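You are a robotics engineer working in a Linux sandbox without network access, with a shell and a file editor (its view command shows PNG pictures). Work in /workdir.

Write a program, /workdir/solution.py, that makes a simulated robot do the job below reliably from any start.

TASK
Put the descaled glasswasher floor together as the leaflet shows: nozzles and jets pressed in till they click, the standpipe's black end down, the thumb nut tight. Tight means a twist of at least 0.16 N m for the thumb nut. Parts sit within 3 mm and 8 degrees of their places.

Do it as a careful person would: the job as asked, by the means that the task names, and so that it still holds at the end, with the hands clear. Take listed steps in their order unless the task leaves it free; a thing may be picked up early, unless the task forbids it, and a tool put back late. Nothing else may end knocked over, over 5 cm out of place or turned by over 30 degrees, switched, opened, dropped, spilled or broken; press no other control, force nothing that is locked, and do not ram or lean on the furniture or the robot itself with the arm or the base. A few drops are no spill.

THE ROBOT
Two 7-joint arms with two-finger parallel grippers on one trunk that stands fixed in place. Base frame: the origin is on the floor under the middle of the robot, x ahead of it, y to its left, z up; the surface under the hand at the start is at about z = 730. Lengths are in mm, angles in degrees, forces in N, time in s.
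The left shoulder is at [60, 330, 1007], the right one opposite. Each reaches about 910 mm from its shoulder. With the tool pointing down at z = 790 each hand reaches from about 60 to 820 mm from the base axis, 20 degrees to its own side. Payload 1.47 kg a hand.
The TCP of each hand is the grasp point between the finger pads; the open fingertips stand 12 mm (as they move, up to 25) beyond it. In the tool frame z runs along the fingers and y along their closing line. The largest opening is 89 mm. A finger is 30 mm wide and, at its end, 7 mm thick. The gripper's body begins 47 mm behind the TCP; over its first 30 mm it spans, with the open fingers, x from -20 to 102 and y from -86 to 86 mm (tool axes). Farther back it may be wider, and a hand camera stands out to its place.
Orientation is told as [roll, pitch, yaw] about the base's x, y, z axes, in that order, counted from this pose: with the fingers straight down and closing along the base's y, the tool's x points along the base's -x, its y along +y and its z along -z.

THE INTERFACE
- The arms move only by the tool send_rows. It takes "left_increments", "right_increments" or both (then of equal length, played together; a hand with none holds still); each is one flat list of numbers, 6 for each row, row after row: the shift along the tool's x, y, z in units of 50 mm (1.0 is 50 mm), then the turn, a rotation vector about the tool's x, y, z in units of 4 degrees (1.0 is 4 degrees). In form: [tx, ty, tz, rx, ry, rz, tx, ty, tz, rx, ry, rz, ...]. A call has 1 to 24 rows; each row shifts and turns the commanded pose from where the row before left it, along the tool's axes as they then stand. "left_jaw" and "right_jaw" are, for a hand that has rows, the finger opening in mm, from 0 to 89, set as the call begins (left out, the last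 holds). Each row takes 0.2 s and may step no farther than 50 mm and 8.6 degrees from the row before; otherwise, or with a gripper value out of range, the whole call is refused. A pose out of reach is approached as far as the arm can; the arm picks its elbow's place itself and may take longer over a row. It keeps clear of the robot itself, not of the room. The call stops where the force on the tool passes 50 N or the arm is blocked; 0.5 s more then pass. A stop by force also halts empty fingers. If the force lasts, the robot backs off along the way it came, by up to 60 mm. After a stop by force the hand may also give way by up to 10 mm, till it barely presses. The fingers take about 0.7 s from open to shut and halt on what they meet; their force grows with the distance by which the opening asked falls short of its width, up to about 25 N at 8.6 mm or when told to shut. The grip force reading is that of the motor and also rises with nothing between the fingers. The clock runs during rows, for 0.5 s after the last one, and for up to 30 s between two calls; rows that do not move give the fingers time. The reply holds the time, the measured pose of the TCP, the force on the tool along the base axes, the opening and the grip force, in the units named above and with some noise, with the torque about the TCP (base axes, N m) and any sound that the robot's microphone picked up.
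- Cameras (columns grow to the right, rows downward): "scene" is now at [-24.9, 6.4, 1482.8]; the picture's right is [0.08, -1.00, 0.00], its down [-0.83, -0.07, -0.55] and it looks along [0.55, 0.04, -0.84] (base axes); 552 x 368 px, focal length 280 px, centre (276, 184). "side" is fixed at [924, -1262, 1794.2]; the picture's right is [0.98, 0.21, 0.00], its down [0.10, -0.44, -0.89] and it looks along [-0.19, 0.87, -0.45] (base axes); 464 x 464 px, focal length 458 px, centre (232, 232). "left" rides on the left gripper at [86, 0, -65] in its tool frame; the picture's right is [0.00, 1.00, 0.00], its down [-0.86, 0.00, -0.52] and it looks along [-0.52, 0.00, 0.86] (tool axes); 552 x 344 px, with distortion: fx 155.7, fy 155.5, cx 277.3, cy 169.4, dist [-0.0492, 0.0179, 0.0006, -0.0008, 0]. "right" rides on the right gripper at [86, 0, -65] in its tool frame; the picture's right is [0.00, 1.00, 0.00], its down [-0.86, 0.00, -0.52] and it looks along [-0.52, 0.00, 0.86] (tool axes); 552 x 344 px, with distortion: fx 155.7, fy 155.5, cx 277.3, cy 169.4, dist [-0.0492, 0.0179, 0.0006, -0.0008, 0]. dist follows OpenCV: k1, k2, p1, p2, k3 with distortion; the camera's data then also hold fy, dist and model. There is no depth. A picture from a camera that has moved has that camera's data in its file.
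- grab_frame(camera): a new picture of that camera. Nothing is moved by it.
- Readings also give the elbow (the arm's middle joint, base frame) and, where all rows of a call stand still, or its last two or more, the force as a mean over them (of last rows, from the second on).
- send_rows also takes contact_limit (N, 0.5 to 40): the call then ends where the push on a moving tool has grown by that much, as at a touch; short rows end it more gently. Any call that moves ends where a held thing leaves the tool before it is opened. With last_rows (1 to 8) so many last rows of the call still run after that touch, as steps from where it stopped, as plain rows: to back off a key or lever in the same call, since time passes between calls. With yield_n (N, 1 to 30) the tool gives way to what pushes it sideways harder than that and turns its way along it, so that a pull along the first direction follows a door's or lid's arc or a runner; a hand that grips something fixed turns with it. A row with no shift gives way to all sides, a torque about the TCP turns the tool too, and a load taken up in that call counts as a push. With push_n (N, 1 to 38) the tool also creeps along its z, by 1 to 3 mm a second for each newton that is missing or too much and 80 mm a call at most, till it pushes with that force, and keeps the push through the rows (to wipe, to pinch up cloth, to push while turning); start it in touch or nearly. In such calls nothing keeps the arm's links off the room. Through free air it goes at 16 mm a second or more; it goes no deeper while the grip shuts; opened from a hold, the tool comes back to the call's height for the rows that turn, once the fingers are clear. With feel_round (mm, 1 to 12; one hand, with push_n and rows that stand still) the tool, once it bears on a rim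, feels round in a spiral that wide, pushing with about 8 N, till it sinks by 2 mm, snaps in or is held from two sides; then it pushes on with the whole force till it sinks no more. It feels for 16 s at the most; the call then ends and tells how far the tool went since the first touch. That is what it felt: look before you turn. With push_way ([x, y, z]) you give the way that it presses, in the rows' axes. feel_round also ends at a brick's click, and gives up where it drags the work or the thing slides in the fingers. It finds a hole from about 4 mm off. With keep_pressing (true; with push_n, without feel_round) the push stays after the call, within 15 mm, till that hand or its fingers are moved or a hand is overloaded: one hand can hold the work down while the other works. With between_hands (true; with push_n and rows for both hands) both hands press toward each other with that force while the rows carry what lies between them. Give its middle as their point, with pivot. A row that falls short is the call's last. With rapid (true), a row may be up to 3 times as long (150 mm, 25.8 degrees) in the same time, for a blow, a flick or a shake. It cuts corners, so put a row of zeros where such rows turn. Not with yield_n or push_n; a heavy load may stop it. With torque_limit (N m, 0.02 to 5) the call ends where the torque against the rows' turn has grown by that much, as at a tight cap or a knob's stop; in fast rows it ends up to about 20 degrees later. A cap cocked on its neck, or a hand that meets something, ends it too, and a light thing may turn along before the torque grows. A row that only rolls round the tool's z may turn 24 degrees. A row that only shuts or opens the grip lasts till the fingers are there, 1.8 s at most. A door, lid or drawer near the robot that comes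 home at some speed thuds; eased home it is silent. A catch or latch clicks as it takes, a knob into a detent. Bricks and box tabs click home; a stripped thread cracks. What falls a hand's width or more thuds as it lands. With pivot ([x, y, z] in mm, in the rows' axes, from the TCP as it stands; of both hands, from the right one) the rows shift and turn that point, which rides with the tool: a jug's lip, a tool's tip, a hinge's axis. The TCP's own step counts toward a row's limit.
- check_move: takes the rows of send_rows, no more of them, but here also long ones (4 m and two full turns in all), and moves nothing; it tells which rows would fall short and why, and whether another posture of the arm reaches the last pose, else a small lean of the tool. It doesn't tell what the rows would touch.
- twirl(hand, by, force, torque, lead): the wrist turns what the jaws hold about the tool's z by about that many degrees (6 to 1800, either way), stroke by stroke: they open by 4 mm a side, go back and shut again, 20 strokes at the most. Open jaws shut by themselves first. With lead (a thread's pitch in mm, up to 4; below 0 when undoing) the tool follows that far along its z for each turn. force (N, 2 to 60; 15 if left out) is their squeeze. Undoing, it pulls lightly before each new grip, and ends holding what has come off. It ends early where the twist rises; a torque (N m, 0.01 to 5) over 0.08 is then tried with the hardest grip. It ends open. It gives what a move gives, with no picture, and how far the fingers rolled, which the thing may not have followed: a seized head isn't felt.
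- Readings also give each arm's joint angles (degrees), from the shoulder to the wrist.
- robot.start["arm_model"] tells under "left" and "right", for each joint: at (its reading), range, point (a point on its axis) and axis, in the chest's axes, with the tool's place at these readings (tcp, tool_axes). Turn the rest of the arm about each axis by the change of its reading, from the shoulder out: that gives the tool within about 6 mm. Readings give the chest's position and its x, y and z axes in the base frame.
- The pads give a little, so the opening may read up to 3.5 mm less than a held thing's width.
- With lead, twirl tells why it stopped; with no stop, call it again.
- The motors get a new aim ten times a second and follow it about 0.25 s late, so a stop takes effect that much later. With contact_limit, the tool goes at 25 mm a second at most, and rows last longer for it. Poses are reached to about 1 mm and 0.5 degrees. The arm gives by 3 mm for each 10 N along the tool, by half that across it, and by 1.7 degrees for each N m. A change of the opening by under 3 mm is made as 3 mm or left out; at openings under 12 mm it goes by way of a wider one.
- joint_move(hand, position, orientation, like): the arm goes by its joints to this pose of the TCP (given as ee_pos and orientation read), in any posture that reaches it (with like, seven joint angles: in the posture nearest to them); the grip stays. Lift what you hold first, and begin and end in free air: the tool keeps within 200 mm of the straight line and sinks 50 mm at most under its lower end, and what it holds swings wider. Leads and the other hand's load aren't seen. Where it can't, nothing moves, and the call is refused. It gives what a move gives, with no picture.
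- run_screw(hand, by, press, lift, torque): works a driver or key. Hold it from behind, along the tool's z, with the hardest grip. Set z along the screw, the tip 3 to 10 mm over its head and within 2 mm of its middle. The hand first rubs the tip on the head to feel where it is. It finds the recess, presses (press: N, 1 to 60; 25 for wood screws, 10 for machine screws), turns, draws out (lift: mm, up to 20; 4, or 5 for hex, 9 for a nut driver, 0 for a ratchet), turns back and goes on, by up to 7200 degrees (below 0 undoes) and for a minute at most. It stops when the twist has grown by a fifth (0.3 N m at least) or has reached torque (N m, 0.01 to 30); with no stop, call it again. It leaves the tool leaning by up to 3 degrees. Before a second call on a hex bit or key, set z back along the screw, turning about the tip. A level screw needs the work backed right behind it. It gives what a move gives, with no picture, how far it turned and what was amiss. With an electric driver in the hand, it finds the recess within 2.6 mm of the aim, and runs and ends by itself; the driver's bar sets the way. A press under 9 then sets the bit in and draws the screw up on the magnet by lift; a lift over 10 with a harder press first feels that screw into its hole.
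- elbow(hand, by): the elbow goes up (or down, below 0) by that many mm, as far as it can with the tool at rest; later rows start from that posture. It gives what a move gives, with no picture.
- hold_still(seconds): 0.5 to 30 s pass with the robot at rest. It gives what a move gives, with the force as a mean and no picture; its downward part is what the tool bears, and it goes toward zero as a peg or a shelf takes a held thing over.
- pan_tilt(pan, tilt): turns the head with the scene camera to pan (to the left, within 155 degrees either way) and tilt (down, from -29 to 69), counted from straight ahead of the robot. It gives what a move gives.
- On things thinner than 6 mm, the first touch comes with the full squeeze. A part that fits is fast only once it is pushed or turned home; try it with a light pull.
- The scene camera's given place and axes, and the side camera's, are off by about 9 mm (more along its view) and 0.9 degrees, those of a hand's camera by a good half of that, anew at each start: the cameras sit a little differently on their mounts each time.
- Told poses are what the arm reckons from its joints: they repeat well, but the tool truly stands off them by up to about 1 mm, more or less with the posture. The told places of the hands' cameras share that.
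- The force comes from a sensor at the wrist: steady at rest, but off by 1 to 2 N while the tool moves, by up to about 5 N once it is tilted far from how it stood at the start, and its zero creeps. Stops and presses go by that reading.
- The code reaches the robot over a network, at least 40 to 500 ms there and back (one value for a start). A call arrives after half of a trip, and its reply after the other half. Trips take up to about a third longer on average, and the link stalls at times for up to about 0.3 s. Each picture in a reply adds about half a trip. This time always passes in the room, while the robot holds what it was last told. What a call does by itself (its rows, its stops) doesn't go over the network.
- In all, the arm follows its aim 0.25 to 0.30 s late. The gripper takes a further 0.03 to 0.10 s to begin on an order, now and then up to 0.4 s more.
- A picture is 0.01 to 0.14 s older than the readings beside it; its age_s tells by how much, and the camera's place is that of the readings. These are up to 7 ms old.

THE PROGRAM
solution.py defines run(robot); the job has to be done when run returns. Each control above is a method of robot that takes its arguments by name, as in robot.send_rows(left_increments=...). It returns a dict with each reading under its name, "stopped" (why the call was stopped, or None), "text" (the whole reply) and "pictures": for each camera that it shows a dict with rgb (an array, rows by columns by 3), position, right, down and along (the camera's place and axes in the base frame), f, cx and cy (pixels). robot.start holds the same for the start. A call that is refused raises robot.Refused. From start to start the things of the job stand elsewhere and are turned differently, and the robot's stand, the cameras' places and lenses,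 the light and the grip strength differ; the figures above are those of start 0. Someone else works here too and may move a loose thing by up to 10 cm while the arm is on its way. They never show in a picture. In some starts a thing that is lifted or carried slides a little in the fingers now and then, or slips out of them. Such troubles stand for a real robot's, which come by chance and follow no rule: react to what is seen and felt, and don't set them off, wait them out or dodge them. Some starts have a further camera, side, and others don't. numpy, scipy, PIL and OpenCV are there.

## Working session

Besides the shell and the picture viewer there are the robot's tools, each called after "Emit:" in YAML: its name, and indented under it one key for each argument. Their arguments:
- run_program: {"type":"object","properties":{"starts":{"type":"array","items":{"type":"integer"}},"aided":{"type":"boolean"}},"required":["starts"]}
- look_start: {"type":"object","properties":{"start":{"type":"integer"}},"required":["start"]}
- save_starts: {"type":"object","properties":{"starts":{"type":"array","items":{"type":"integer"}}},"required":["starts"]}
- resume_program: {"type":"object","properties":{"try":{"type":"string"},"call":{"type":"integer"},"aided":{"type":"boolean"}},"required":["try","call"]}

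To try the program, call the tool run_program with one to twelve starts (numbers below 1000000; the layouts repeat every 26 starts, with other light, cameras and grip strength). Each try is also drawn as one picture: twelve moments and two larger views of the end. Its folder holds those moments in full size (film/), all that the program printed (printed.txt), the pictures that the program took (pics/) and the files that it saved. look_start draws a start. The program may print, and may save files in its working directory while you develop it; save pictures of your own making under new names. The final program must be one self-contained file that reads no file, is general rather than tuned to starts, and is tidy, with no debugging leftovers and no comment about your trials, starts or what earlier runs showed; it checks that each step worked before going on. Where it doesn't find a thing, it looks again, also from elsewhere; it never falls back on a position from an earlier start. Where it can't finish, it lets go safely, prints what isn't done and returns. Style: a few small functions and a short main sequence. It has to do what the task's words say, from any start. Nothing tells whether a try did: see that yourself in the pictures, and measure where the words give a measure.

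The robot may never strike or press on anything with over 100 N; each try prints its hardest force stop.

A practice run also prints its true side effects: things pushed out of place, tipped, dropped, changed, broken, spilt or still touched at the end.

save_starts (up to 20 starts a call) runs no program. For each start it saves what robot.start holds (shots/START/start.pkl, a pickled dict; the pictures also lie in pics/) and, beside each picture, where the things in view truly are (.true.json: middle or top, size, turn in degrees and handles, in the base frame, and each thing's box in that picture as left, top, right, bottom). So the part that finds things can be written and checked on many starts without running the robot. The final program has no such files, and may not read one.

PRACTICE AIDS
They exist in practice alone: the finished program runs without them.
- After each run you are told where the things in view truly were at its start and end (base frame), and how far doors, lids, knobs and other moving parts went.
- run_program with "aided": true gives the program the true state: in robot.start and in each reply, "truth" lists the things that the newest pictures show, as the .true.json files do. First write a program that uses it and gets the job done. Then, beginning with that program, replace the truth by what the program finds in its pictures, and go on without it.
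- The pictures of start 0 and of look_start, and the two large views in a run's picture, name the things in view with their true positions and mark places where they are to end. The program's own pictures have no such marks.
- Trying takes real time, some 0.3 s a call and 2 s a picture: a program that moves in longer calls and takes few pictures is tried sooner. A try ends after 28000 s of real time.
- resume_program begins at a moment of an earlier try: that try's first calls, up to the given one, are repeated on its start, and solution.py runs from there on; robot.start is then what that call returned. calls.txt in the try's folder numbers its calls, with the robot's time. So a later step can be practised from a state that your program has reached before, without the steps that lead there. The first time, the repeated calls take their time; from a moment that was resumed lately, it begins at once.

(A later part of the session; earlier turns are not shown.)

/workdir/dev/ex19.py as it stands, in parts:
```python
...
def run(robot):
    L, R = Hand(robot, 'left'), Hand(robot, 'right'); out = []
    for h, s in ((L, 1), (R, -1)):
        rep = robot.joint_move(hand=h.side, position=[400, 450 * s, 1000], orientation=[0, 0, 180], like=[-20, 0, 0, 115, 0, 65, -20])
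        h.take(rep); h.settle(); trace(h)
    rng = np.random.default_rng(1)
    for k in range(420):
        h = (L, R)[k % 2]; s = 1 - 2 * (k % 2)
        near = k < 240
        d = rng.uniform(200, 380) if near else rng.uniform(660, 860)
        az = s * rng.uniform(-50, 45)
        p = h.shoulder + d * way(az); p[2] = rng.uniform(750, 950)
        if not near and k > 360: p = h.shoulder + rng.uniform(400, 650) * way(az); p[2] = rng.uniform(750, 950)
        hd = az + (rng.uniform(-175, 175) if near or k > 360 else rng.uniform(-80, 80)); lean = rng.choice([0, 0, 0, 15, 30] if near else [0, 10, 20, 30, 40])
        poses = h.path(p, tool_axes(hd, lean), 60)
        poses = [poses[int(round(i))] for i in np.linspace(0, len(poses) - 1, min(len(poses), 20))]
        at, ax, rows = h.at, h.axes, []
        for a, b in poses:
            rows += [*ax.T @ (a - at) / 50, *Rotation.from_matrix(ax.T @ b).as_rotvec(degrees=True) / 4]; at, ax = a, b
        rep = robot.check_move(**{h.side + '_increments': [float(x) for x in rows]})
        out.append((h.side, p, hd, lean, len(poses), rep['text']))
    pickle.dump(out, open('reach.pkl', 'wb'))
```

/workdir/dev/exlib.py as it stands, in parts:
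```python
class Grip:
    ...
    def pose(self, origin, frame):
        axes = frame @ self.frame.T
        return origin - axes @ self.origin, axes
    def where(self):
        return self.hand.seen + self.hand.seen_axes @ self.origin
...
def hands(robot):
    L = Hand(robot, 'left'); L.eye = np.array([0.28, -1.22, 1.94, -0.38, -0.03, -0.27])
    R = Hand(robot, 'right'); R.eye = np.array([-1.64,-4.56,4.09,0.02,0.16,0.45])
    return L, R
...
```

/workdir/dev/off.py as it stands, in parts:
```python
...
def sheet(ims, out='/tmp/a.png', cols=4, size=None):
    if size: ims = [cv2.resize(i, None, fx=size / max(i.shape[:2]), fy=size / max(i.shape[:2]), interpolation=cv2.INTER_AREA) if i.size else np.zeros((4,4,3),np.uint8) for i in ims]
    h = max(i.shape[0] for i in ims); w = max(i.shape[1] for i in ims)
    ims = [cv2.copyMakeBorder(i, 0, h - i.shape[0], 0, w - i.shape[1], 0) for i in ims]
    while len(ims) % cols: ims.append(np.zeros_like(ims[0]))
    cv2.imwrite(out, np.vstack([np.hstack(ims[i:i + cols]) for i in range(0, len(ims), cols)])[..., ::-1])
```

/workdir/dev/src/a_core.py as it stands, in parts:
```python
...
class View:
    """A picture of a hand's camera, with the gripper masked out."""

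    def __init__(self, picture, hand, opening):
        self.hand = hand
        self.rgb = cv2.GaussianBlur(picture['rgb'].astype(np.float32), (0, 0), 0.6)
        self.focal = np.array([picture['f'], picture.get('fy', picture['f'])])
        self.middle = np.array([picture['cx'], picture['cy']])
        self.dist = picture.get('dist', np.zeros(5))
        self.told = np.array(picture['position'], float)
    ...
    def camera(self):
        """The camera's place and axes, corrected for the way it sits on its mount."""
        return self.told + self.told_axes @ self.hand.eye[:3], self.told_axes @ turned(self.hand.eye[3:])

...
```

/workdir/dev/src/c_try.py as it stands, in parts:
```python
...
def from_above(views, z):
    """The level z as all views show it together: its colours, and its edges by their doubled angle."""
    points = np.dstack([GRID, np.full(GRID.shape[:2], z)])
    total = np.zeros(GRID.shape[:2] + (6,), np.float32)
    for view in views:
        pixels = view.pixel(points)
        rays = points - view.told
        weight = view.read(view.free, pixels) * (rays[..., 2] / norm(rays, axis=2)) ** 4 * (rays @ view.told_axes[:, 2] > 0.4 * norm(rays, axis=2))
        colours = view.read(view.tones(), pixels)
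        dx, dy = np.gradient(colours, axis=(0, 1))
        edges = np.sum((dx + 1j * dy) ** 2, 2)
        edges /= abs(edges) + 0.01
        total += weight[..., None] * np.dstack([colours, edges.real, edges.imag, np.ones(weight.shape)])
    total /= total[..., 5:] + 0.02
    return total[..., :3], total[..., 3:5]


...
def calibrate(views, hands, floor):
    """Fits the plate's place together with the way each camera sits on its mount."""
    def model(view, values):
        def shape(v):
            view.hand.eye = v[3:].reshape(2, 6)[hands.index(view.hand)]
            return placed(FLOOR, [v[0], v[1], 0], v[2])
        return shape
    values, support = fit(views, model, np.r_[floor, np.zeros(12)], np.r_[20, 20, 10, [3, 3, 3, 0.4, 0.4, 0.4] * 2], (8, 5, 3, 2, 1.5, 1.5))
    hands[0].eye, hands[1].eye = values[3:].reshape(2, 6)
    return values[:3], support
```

```bash
mkdir -p /workdir/dev/s && cd /workdir/dev/s && cat > 1_base.py <<'E'
"""Puts the glasswasher floor together in the order of the leaflet.

Lengths are in mm and angles in degrees. A part's own frame has its origin in the middle of its bottom and z up its axis.
"""
from typing import NamedTuple

import cv2
import numpy as np
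from scipy.optimize import least_squares
from scipy.spatial.transform import Rotation

TABLE, PLATE, SPINDLE = 730.0, 765.0, 868.0
UP = np.array([0.0, 0.0, 1.0])
norm = np.linalg.norm


class Kind(NamedTuple):
    name: str
    count: int
    profile: tuple      # (height, radius) from the bottom up
    colour: tuple       # log of red/green, blue/green and green, against the table
    seat: float         # height of its bottom when fitted
    grip: float         # the fingertips hold it this far above its bottom
    bore: float = 0
    bar: tuple = ()     # an arm's half width, thickness and holes' radius
    holes: tuple = ()   # where these holes lie along the arm


PIPE = Kind('standpipe', 1, ((0, 15), (58, 15)), (0.23, -0.18, 0.38), 737, 36, 11)
CUP = Kind('filter cup', 2, ((0, 24), (40, 24)), (0.18, -0.1, -0.1), 737, 30.5, 21)
LID = Kind('strainer lid', 2, ((0, 20), (7, 20), (7, 26), (11, 26), (11, 7), (23, 7)), (-0.5, 0.32, -0.35), 770, 13)
BUSH = Kind('bush', 1, ((0, 16), (15, 16)), (0.46, -1.35, -0.18), 785, 4, 5.5)
WASH = Kind('wash arm', 1, ((0, 22), (18, 22)), (0.15, -0.1, 0.25), 800, 4, 5.5, (15, 14, 4.45), (-115, -60, 60, 115))
NOZZLE = Kind('nozzle', 4, ((0, 3.3), (1.2, 4.4), (8, 4.4), (8, 9), (17, 9), (20, 5.4)), (1.3, 0, -1), 806, 9.7)
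SPACER = Kind('spacer', 1, ((0, 13), (14, 13)), (0.18, 0.03, -1.15), 818, 3, 5.5)
RINSE = Kind('rinse arm', 1, ((0, 17), (17, 17)), (0.2, -0.15, 0.45), 832, 4, 5.5, (10, 13, 3.6), (-112, -55, 55, 112))
JET = Kind('jet', 4, ((0, 2.5), (1.2, 3.5), (8, 3.5), (8, 7), (17, 7), (20, 4.2)), (-0.68, -0.41, -0.31), 837, 9.7)
WASHER = Kind('washer', 1, ((0, 14.5), (8, 14.5)), (1.43, -0.14, -0.94), 849, 2, 5.5)
NUT = Kind('thumb nut', 1, ((0, 16), (16, 16)), (0.24, -0.16, 0.13), 857, 4, 5.2)
KINDS = PIPE, CUP, LID, BUSH, WASH, NOZZLE, SPACER, RINSE, JET, WASHER, NUT
CUP_HOLES, PIPE_HOLE = ((100, -85), (-100, -85)), (90, 85)


class Trouble(Exception):
    """A step that did not work."""


# ---------------------------------------------------------------- geometry

def wrap(angle, period=360):
    return (angle + period / 2) % period - period / 2


def way(heading):
    return np.array([np.cos(np.radians(heading)), np.sin(np.radians(heading)), 0.0])


def heading_of(v):
    return np.degrees(np.arctan2(v[1], v[0]))


def turned(vector):
    return Rotation.from_rotvec(vector, degrees=True).as_matrix()


def tool_axes(heading, lean=0.0):
    """Tool pointing down with its camera toward the heading, then leaning its tip that way."""
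    return turned(heading * UP) @ np.diag([1.0, -1.0, -1.0]) @ turned([0, lean, 0])


def tool_angles(axes):
    """The tool's heading, and the rotation vector that tips it from straight down."""
    swing = np.array([axes[1, 2], -axes[0, 2], 0])
    swing *= np.degrees(np.arctan2(norm(swing), -axes[2, 2])) / (norm(swing) + 1e-12)
    return heading_of(turned(-swing) @ axes[:, 0]), swing


def fingertip(opening):
    """How far the fingertips stand beyond the TCP."""
    return np.sqrt(55 ** 2 - (opening / 2 - 9) ** 2) - 30.15


def circle(centre, radius, n=24):
    """A curve is an array of rows [point, tangent]."""
    a = np.arange(n) * 2 * np.pi / n
    out = np.column_stack([np.cos(a), np.sin(a), 0 * a])
    return np.stack([centre + radius * out, np.cross(UP, out)], 1)


def segment(a, b, step):
    a, b = np.array(a, float), np.array(b, float)
    n = int(norm(b - a) / step) + 1
    t = (np.arange(n)[:, None] + 0.5) / n
    return np.stack([a + t * (b - a), 0 * t + (b - a) / norm(b - a)], 1)


def rectangle(x, y, z, step=10):
    corners = [[-x, -y, z], [x, -y, z], [x, y, z], [-x, y, z], [-x, -y, z]]
    return np.vstack([segment(a, b, step) for a, b in zip(corners, corners[1:])])


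def moved(curve, origin, frame):
    return curve @ frame.T + [origin, [0, 0, 0]]


def placed(curve, x, y, heading):
    return moved(curve, [x, y, 0], turned(heading * UP))


def outline(kind, eye):
    """The edges that a part shows to a point, all in its own frame."""
    z, r = np.array(kind.profile, float).T
    curves = [circle([0, 0, h], radius, int(10 + 1.5 * radius)) for h, radius in kind.profile]
    for (a, radius), (b, above) in zip(kind.profile, kind.profile[1:]):
        if b - a > 3 and radius == above and norm(eye[:2]) > radius:
            for side in (1, -1):
                out = radius * way(heading_of(eye) + side * np.degrees(np.arccos(radius / norm(eye[:2]))))
                curves.append(segment(out + a * UP, out + b * UP, 3))
    curve = np.vstack(curves)
    rays = (eye - curve[:, 0]) / norm(eye - curve[:, 0], axis=1, keepdims=True)
    probes = curve[:, None, 0] + np.array([-30, -15, -8, -4, -2, -0.7, 0.7, 2, 4, 8, 15, 30])[:, None] * rays[:, None]
    hidden = (norm(probes[..., :2], axis=2) < np.interp(probes[..., 2], z, r, 0, 0) - 0.1).any(1)
    top = z[-1] * (eye[2] > 0)
    curves = [curve[~hidden & (curve[:, 0, 2] != top)], curve[curve[:, 0, 2] == top]]
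    if kind.bore:
        curves.append(circle([0, 0, top], kind.bore, int(10 + 1.5 * kind.bore)))
    if kind.bar:
        half, thick, bore = kind.bar
        low = rectangle(135, half, 0)
        bar = np.vstack([rectangle(135, half, thick), low[np.sum((eye - low[:, 0]) * np.cross(low[:, 1], UP), 1) > 20]])
        curves = curves[1:] + [bar[abs(bar[:, 0, 0]) > r[0] + 4]] + [circle([x, 0, thick], bore, 14) for x in kind.holes]
    return np.vstack(curves)


class Part:
    """A part at rest on a level: upright (tilt 0), lying with its top toward the heading (90) or upside down (180)."""

    def __init__(self, kind, x, y, heading=0.0, tilt=0, level=TABLE):
        self.kind, self.x, self.y, self.heading, self.tilt, self.level = kind, x, y, heading, tilt, level
        self.length, self.radius = np.max(kind.profile, 0)
        self.frame = turned(heading * UP) @ turned([0, tilt, 0])
        self.middle = np.array([x, y, level + (self.radius if tilt == 90 else self.length / 2)])
        self.origin = self.middle - self.length / 2 * self.frame[:, 2]

    def at(self, x, y, heading):
        return Part(self.kind, x, y, heading, self.tilt, self.level)

    def blocks(self):
        """Level outlines with everything of the part under them."""
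        top = 2 * self.middle[2] - self.level
        if self.tilt == 90:
            shapes = [rectangle(self.length / 2, self.radius, top, 2)]
        else:
            shapes = [circle([0, 0, top], self.radius)]
        if self.kind.bar:
            shapes.append(rectangle(135, self.kind.bar[0], self.level + self.kind.bar[1], 4))
        return [placed(shape, self.x, self.y, self.heading) for shape in shapes]


FLOOR = np.vstack([rectangle(150, 140, PLATE), circle([0, 0, PLATE], 31.8), circle([*PIPE_HOLE, PLATE], 15.3),
                   *[circle([*hole, PLATE], 24.6) for hole in CUP_HOLES]])
E
cat > 2_see.py <<'E'


# ---------------------------------------------------------------- pictures

class View:
    """A picture of a hand's camera, with the gripper masked out."""

    def __init__(self, picture, hand, opening):
        self.hand, self.opening = hand, opening
        self.rgb = cv2.GaussianBlur(picture['rgb'].astype(np.float32), (0, 0), 0.6)
        self.focal = np.array([picture['f'], picture.get('fy', picture['f'])])
        self.middle = np.array([picture['cx'], picture['cy']])
        self.dist = picture.get('dist', np.zeros(5))
        self.told = np.array(picture['position'], float)
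        self.told_axes = np.column_stack([picture[k] for k in ('right', 'down', 'along')])
        self.axes = self.told_axes @ hand.mount_axes.T
        self.tcp = self.told - self.axes @ hand.mount
        self.mask_gripper()
        table = self.rgb[(self.free > 0) & (self.rgb[..., 2] > self.rgb[..., 0] + 12)]
        tones = np.log((self.rgb + 8) / ((np.median(table, 0) if len(table) else 120) + 8))
        self.tones = np.float32(tones @ [[1, 0, 0], [-1, -1, 1], [0, 1, 0]])

    def mask_gripper(self):
        self.free = np.ones(self.rgb.shape[:2], np.float32)
        self.free[-80:] = 0
        for side in (1, -1):
            for low, high, thick in ((0, 19, 7), (19, 40, 13), (40, 70, 45)):
                corners = [[x, side * (self.opening / 2 + y), fingertip(self.opening) - z]
                           for x in (-15, 15) for y in (0, thick) for z in (low, high)]
                self.hide(self.tcp + corners @ self.axes.T)

    def hide(self, points):
        hull = cv2.convexHull(np.round(self.pixel(points)).astype(np.int32))
        cv2.fillConvexPoly(self.free, hull, 0)
        cv2.polylines(self.free, [hull], True, 0, 4)

    def camera(self):
        """The camera's place and axes, corrected for the way it sits on its mount."""
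        return self.told + self.told_axes @ self.hand.eye[:3], self.told_axes @ turned(self.hand.eye[3:])

    def pixel(self, points):
        place, axes = self.camera()
        d = (points - place) @ axes
        depth = np.maximum(d[..., 2], 0.35 * norm(d, axis=-1))
        x, y = d[..., 0] / depth, d[..., 1] / depth
        k1, k2, p1, p2, k3 = self.dist
        r2 = x * x + y * y
        gain = 1 + r2 * (k1 + r2 * (k2 + r2 * k3)) + 2 * (p1 * y + p2 * x)
        return np.stack([x * gain + p2 * r2, y * gain + p1 * r2], -1) * self.focal + self.middle

    @staticmethod
    def read(image, pixels):
        values = cv2.remap(image, np.float32(pixels).reshape(-1, pixels.shape[-2], 2), None, cv2.INTER_LINEAR)
        return values.reshape(pixels.shape[:-1] + image.shape[2:])

    def normals(self, curve):
        pixels = self.pixel(curve[:, 0])
        along = self.pixel(curve[:, 0] + 0.1 * curve[:, 1]) - pixels
        along /= norm(along, axis=1, keepdims=True) + 1e-9
        return pixels, along[:, ::-1] * [1, -1]

    def contrast(self, curve):
        """How much the picture changes across a curve, from 0 to 1."""
        pixels, normals = self.normals(curve)
        seen = self.read(self.free, pixels) > 0.99
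        change = norm(self.read(self.rgb, pixels + normals) - self.read(self.rgb, pixels - normals), axis=1)
        return np.sum(np.minimum(change / 30, 1)[seen]) / max(seen.sum(), 0.3 * len(seen))

    def edges(self, curve, reach):
        """For each point of a curve: the nearest strong edge across it, its normal and its weight (nan if hidden)."""
        pixels, normals = self.normals(curve)
        steps = np.arange(-reach - 0.75, reach + 0.8, 0.25)
        across = pixels[:, None] + steps[:, None] * normals[:, None]
        aside = normals[:, None, ::-1] * [0.7, -0.7]
        colours = sum(self.read(self.rgb, across + k * aside) for k in (-1, 0, 1)) / 3
        slope, steps = norm(colours[:, 4:] - colours[:, :-4], axis=2), steps[3:-3]
        a, b, c = slope[:, :-2], slope[:, 1:-1], slope[:, 2:]
        peaks = b * ((b >= a) & (b > c)) * np.exp(-0.5 * (steps / reach) ** 2)
        best = np.arange(len(curve)), peaks.argmax(1)
        shift = steps[best[1]] + 0.125 * np.clip((a - c)[best] / np.minimum((a - 2 * b + c)[best], -1e-6), -1, 1)
        weights = np.where(self.read(self.free, across).min(1) > 0.99, np.clip((peaks[best] - 2) / 12, 0, 1), np.nan)
        return pixels + shift[:, None] * normals, normals, weights


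def fit(views, model, start, slack, reaches=(3, 2, 1.5)):
    """Fits a shape to the edges seen; model(view, values) gives that view's curve as a function of the values.

    Gives the values and, for each view, the share of the curve that was found."""
    values = start = np.array(start, float)
    for reach in reaches:
        shapes = [model(view, values) for view in views]
        found = [view.edges(shape(values), reach) for view, shape in zip(views, shapes)]
        weights = np.nan_to_num(np.concatenate([weight for _, _, weight in found]))

        def misses(v):
            return [np.sum((view.pixel(shape(v)[:, 0]) - pixels) * normals, 1)
                    for view, shape, (pixels, normals, _) in zip(views, shapes, found)]

        def errors(step):
            return np.r_[weights * np.concatenate(misses(values + step)), 0.3 * (values + step - start) / slack]

        values = values + least_squares(errors, 0 * values, loss='cauchy', f_scale=0.2 * reach, max_nfev=12).x
    return values, np.array([np.nansum(weight * (abs(miss) < 0.7)) / max(np.isfinite(weight).sum(), 0.3 * len(weight))
                             for miss, (_, _, weight) in zip(misses(values), found)])


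def fit_part(views, kind, pose, start, slack, reaches=(3, 1.5, 1.5), focus=None):
    """Fits pose(values) -> (origin, frame) of a part. Blur lets small parts look a little thinner or thicker."""
    length, radius = np.max(kind.profile, 0)

    def model(view, values):
        origin, frame = pose(values[:-1])
        curve = outline(kind, frame.T @ (view.camera()[0] - origin))
        if focus is not None:
            curve = np.vstack([curve] + 5 * [curve[abs(curve[:, 0, 0] - focus) < 26]])
        swell = (curve - length / 2 * UP) * [[0 if kind.bar else 1 / max(radius, 10)], [0]]
        return lambda v: moved(curve + v[-1] * swell, *pose(v[:-1]))

    values, found = fit(views, model, [*start, -0.1], np.r_[slack, 0.5], reaches)
    return values[:-1], found


def fit_floor(views, floor, reaches=(3, 2, 1.5)):
    return fit(views, lambda view, _: lambda v: placed(FLOOR, *v), floor, np.array([3, 3, 1]), reaches)


def calibrate(views, hands, floor):
    """Fits the plate's place together with the way each camera sits on its mount."""
    def model(view, _):
        def shape(v):
            view.hand.eye = v[3:].reshape(2, 6)[hands.index(view.hand)]
            return placed(FLOOR, *v[:3])
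        return shape

    slack = np.r_[20, 20, 10, [3, 3, 6, 0.4, 0.4, 0.4] * 2]
    fits = [fit(views, model, np.r_[floor + a * UP, np.zeros(12)], slack, (8, 5, 3, 2, 1.5, 1.5)) for a in (0, 90, 180, 270)]
    values, found = max(fits, key=lambda result: result[1].sum())
    print('CAL', values, found, [round(r[1].mean(), 2) for r in fits])  # dbg
    if found.mean() < 0.5:
        raise Trouble('the floor plate was not found')
    hands[0].eye, hands[1].eye = values[3:].reshape(2, 6)
    return values[:3]


# ---------------------------------------------------------------- the table from above

CELL = 2.0
GRID = np.stack(np.meshgrid(np.arange(200, 1060, CELL), np.arange(-750, 750, CELL), indexing='ij'), -1)


def cells(points):
    return np.clip(np.round((points[..., :2] - GRID[0, 0]) / CELL), 0, np.array(GRID.shape[:2]) - 1).astype(np.int32)


def disc(radius):
    size = int(radius / CELL)
    return np.uint8(norm(np.mgrid[-size:size + 1, -size:size + 1], axis=0) * CELL <= radius)


def relief(blocks):
    """A map of heights."""
    heights = np.zeros(GRID.shape[:2], np.float32)
    for block in sorted(blocks, key=lambda block: block[0, 0, 2]):
        cv2.fillConvexPoly(heights, cv2.convexHull(cells(block[:, 0])[:, ::-1].copy()), block[0, 0, 2])
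    return heights


def from_above(views, z):
    """The level z as all views show it together: its colours, and its edges by their doubled angle."""
    points = np.dstack([GRID, np.full(GRID.shape[:2], z)])[::4, ::4]
    total = np.zeros(GRID.shape[:2] + (6,), np.float32)
    for view in views:
        rays = (points - view.told) / norm(points - view.told, axis=2, keepdims=True)
        coarse = np.dstack([view.pixel(points), rays[..., 2] ** 4 * (rays @ view.told_axes[:, 2] > 0.4)])
        fine = view.read(np.float32(coarse), np.mgrid[:GRID.shape[1], :GRID.shape[0]].T / 4)
        weight = view.read(view.free, fine[..., :2]) * fine[..., 2]
        colours = view.read(view.tones, fine[..., :2])
        dx, dy = np.gradient(colours * np.float32([0.8, 0.8, 1.7]), axis=(0, 1))
        edges = np.sum((dx + 1j * dy) ** 2, 2)
        edges /= abs(edges) + 0.01
        total += weight[..., None] * np.dstack([colours, edges.real, edges.imag, np.ones_like(weight)])
    colours = np.where(total[..., 5:] > 0.01, total[..., :3] / (total[..., 5:] + 1e-9), 9)
    return colours, total[..., 3:5] / (total[..., 5:] + 0.02)


def likeness(colours, colour):
    return np.exp(-0.5 * np.sum(((colours - colour) / (np.array([0.2, 0.2, 0.5]) + 0.25 * np.abs(colour))) ** 2, -1))


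def gathered(image, curve, weights=1.0):
    """For each cell: the mean of the image along the curve, placed there."""
    offsets = np.round(curve[:, 0, :2] / CELL).astype(int)
    size = abs(offsets).max(0)
    stencil = np.zeros(2 * size + 1)
    np.add.at(stencil, tuple((offsets + size).T), weights / len(curve))
    return cv2.filter2D(np.float32(image), -1, stencil, borderType=cv2.BORDER_CONSTANT)


def search(level, rim, face, colour, headings=(0,)):
    """For each cell: how well a thing with that rim and coloured face shows there, and at which heading."""
    colours, edges = level
    alike = likeness(colours, colour)
    best, angle = np.zeros((2,) + GRID.shape[:2])
    for heading in headings:
        curve = placed(rim, 0, 0, heading)
        across = -(curve[:, 1, 0] + 1j * curve[:, 1, 1]) ** 2
        score = gathered(edges[..., 0], curve, across.real) + gathered(edges[..., 1], curve, across.imag)
        score *= gathered(alike, placed(face, 0, 0, heading))
        best, angle = np.maximum(best, score), np.where(score > best, heading, angle)
    return best, angle


def peak(scores, angles, allowed=1):
    cell = np.unravel_index((scores * allowed).argmax(), scores.shape)
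    return (scores * allowed)[cell], np.r_[GRID[cell], angles[cell]]


def find_table(views):
    colours, _ = from_above(views, TABLE)
    blue = cv2.morphologyEx(np.uint8(norm(colours[..., :2], axis=2) < 0.2) * (colours[..., 2] > -1), cv2.MORPH_OPEN, disc(6))
    patches = cv2.findContours(blue, cv2.RETR_EXTERNAL, cv2.CHAIN_APPROX_SIMPLE)[0]
    patches = [patch for patch in patches if cv2.contourArea(patch) * CELL ** 2 > 150 ** 2]
    if not patches:
        raise Trouble('the table was not found')
    return cv2.fillConvexPoly(0 * blue, cv2.convexHull(np.vstack(patches)), 1)


def find_floor(views, headings):
    colours, edges = from_above(views, PLATE)
    level = colours, cv2.GaussianBlur(edges, (0, 0), 1.5)
    return peak(*search(level, FLOOR, rectangle(130, 50, 0), (0.15, -0.1, 0.3), headings))[1]


def find_leaflet(views, free):
    """The standing leaflet, as steps that rise from the foot of its front."""
    foot, face = segment([0, -210, 0], [0, 210, 0], 4), segment([9, -210, 0], [9, 210, 0], 4)
    colours, edges = from_above(views, TABLE + 2)
    level = colours, cv2.GaussianBlur(edges, (0, 0), 1)
    score, place = peak(*search(level, foot, face, (0.45, -0.35, 0.15), np.arange(-40, 40, 1.5)), free)
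    print('LEAF', place, round(score, 2))  # dbg
    if score < 0.05:
        raise Trouble('the leaflet was not found')
    return [placed(rectangle(97 * (1 - k / 20), 215, TABLE + 13.3 * (k + 1), 4) + [[97, 0, 0], [0, 0, 0]], *place) for k in range(20)]


def find_rack(views, free):
    rim = rectangle(115, 45, TABLE + 14, 4)
    score, place = peak(*search(from_above(views, TABLE + 14), rim, rectangle(100, 10, 0), (0.1, -0.05, -0.45), range(0, 180, 2)), free)
    print('RACK', place, round(score, 2))  # dbg
    return [placed(rim, *place)] if score > 0.15 else []


def part_scores(views, kind, level):
    length, radius = np.max(kind.profile, 0)
    if kind.bar:
        rim = np.vstack([rectangle(135, kind.bar[0], 0, 5), circle([0, 0, 0], radius), circle([0, 0, 0], kind.bore, 12)])
        face = rectangle(130, kind.bar[0] - 5, 0)
        return search(from_above(views, level + kind.bar[1]), rim, face, kind.colour, np.arange(0, 180, 1.5))
    if kind in (NOZZLE, JET):
        return search(from_above(views, level + 9), circle([0, 0, 0], radius), circle([0, 0, 0], radius / 2), kind.colour)
    top, inner = (11, 7) if kind is LID else (length, kind.bore)
    rim = np.vstack([circle([0, 0, 0], r, int(2 * r) + 6) for r in (radius, inner)])
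    return search(from_above(views, level + top), rim, circle([0, 0, 0], (radius + inner) / 2), kind.colour)


def find_parts(views, kinds, free, level=TABLE):
    """Finds one part for each entry of kinds, the clearest first."""
    scores = {kind: part_scores(views, kind, level) for kind in set(kinds)}
    kinds, parts = list(kinds), []
    while kinds:
        kind = max(kinds, key=lambda kind: peak(*scores[kind], free)[0] * (2 if kind.bar else 1))
        score, place = peak(*scores[kind], free)
        if score < 0.08:
            break
        kinds.remove(kind)
        parts.append(Part(kind, *place, level=level))
        free = free * (cv2.dilate(relief(parts[-1].blocks()), disc(6)) == 0)
        parts[-1].score = score  # dbg
    for part in parts: part.second = peak(*scores[part.kind], free)[0]  # dbg
    return parts
E
cd ..; cat > off2.py <<'E'
from off import *
import os,re
np.set_printoptions(precision=2,suppress=True,linewidth=200)
def source(files=None):
    return ''.join(open('/workdir/dev/s/'+f).read() for f in sorted(os.listdir('/workdir/dev/s')) if f.endswith('.py') and (files is None or f[0] in files))
def mod(files=None):
    m = types.ModuleType('sol'); sys.modules['sol']=m; exec(compile(source(files), 'sol', 'exec'), m.__dict__); return m
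def load(S,s,run='023'):
    L,T=pickle.load(open(glob.glob(f'/workdir/runs/{run}_start{s}/survey.pkl')[0],'rb'))[:2]
    H={k:types.SimpleNamespace(side=k,eye=np.zeros(6)) for k in('left','right')}
    V=[]
    for side,p,op,m,ma in L:
        H[side].mount,H[side].mount_axes=m,ma
        V.append(S.View(p,H[side],op))
    return H,V,T
E
cat > t14.py <<'E'
from off2 import *
import time
S=mod('12'); cal=pickle.load(open('cal023.pkl','rb')); ims=[]
for s in [int(a) for a in sys.argv[1:]] or cal:
    H,V,T=load(S,s); t0=time.time()
    tab=[V[i] for i in (0,1,2,6,7,8)]
    table=S.find_table(tab); f0=S.find_floor(tab,range(0,180,3))
    free=table*(cv2.dilate(S.relief([S.placed(S.rectangle(150,140,765,4),*f0)]),S.disc(4))==0)
    S.find_leaflet(tab,free)
    f,H['left'].eye,H['right'].eye=cal[s]
    V=[V[i] for i in (0,1,2,3,4,6,7,8,9,10)]
    for v in V: v.mask_gripper()
    bl=[S.placed(S.rectangle(150,140,765,4),*f)]
    bl+=S.find_leaflet(V,table*(S.relief(bl)==0)); bl+=S.find_rack(V,table*(S.relief(bl)==0))
    P=S.find_parts(V,[k for k in S.KINDS for _ in range(k.count)],table*(S.relief(bl)==0))
    out=[]
    for p in P:
        d=min([np.hypot(t['centre'][0]-p.x,t['centre'][1]-p.y) for t in T if p.kind.name in t['name']]+[999])
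        out.append(f"{p.kind.name[-6:]} {p.score:.2f}/{p.second:.2f}"+(f" d{d:.0f}" if d>3 else ''))
    print(s,f0,len(P),round(time.time()-t0),' | '.join(out))
    col,_=S.from_above(V,738); rgb=np.exp(np.dstack([col[...,0]+col[...,2],col[...,2],col[...,1]+col[...,2]]).clip(-5,1))*[90,125,165]
    im=np.ascontiguousarray(np.clip(rgb*(0.5+0.5*table[...,None]),0,255).astype(np.uint8))
    for b in bl[:2]+bl[20:]+[b for p in P for b in p.blocks()]: cv2.polylines(im,[S.cells(b[:,0])[:,::-1].copy()],True,(255,255,0),1)
    ims.append(im[::-1,::-1])
sheet(ims[:6],cols=2)
E
rm -f /tmp/a.png; time python3 t14.py 0 1 2 4 7 9
```

```text
LEAF [728.   24.    0.5] 0.56
LEAF [726.   26.    0.5] 0.56
RACK [468. 430.   2.] 0.46
0 [464.  48.  90.] 19 20 se arm 0.70/0.22 | sh arm 0.62/0.24 | ndpipe 0.86/0.21 | bush 0.76/0.09 | washer 0.75/0.07 | er cup 0.75/0.19 | er cup 0.70/0.19 | nozzle 0.68/0.19 | nozzle 0.59/0.19 | mb nut 0.57/0.13 d999 | nozzle 0.49/0.19 d9 | er lid 0.47/0.04 | er lid 0.45/0.04 d3 | jet 0.44/0.03 d96 | jet 0.43/0.03 d395 | spacer 0.43/0.15 | jet 0.38/0.03 d4 | jet 0.37/0.03 d360 | nozzle 0.33/0.19 d5
LEAF [838. 168. -13.] 0.44
LEAF [834. 174. -13.] 0.45
RACK [610. 434.   2.] 0.35
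1 [616.  46.  90.] 19 19 sh arm 0.63/0.23 | se arm 0.62/0.26 | ndpipe 0.79/0.21 | bush 0.77/0.04 | nozzle 0.75/0.11 | er cup 0.68/0.22 | er cup 0.65/0.22 | spacer 0.62/0.19 | mb nut 0.59/0.39 | washer 0.56/0.04 d3 | jet 0.52/0.04 d4 | er lid 0.49/0.04 | er lid 0.43/0.04 | nozzle 0.41/0.11 d4 | nozzle 0.40/0.11 d4 | jet 0.37/0.04 d65 | nozzle 0.34/0.11 d8 | jet 0.34/0.04 d4 | jet 0.32/0.04 d4
LEAF [834.  96.  -1.] 0.44
LEAF [834.  88.  -1.] 0.51
RACK [610. 386. 178.] 0.45
2 [658.  -6.  93.] 19 19 se arm 0.66/0.27 | sh arm 0.63/0.27 | ndpipe 0.83/0.33 | bush 0.73/0.04 | er cup 0.71/0.21 | er cup 0.64/0.21 | nozzle 0.63/0.09 d4 | washer 0.62/0.04 | er lid 0.55/0.04 | mb nut 0.53/0.15 d4 | spacer 0.51/0.12 | nozzle 0.49/0.09 d8 | jet 0.44/0.18 d5 | jet 0.41/0.18 d3 | nozzle 0.41/0.09 d7 | jet 0.40/0.18 | nozzle 0.38/0.09 d6 | er lid 0.37/0.04 | jet 0.35/0.18 d4
LEAF [822.   -2.    3.5] 0.47
LEAF [812.   -2.    3.5] 0.54
RACK [560. 334.   0.] 0.63
4 [556. -44.  90.] 19 19 se arm 0.72/0.29 | sh arm 0.65/0.29 | washer 0.84/0.04 | ndpipe 0.80/0.35 | er cup 0.79/0.22 | mb nut 0.74/0.40 | er cup 0.70/0.22 | spacer 0.66/0.18 | bush 0.65/0.06 | jet 0.64/0.11 d4 | nozzle 0.52/0.07 | nozzle 0.51/0.07 d6 | jet 0.45/0.11 | nozzle 0.45/0.07 d7 | er lid 0.41/0.05 | jet 0.38/0.11 d124 | er lid 0.26/0.05 | jet 0.24/0.11 d6 | nozzle 0.19/0.07
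LEAF [886.  16.  -1.] 0.51
LEAF [898.   14.   -2.5] 0.58
RACK [610. 384.   0.] 0.44
7 [690. -10.   6.] 19 18 se arm 0.73/0.24 | sh arm 0.65/0.22 | ndpipe 0.86/0.19 | mb nut 0.78/0.14 | er cup 0.74/0.30 | er cup 0.74/0.30 | washer 0.63/0.02 | nozzle 0.60/0.08 d4 | jet 0.60/0.02 d3 | jet 0.59/0.02 d4 | nozzle 0.53/0.08 d4 | spacer 0.49/0.15 | jet 0.48/0.02 | nozzle 0.47/0.08 d8 | er lid 0.44/0.04 | bush 0.40/0.01 d4 | er lid 0.40/0.04 | jet 0.31/0.02 d308 | nozzle 0.31/0.08
LEAF [ 888. -136.   -1.] 0.51
LEAF [ 880.  -138.    -2.5] 0.58
RACK [658. 334.   0.] 0.52
9 [696. -92.   0.] 19 18 se arm 0.69/0.23 | sh arm 0.67/0.23 | ndpipe 0.86/0.22 | bush 0.74/0.07 | er cup 0.73/0.19 | washer 0.73/0.04 | mb nut 0.72/0.15 | jet 0.63/0.04 | er cup 0.60/0.19 | spacer 0.60/0.17 | jet 0.55/0.04 | nozzle 0.54/0.11 | nozzle 0.48/0.11 d7 | er lid 0.48/0.05 | nozzle 0.42/0.11 | er lid 0.41/0.05 | jet 0.38/0.04 | jet 0.30/0.04 | nozzle 0.26/0.11
real	1m55.725s
user	1m56.826s
sys	0m2.021s
```

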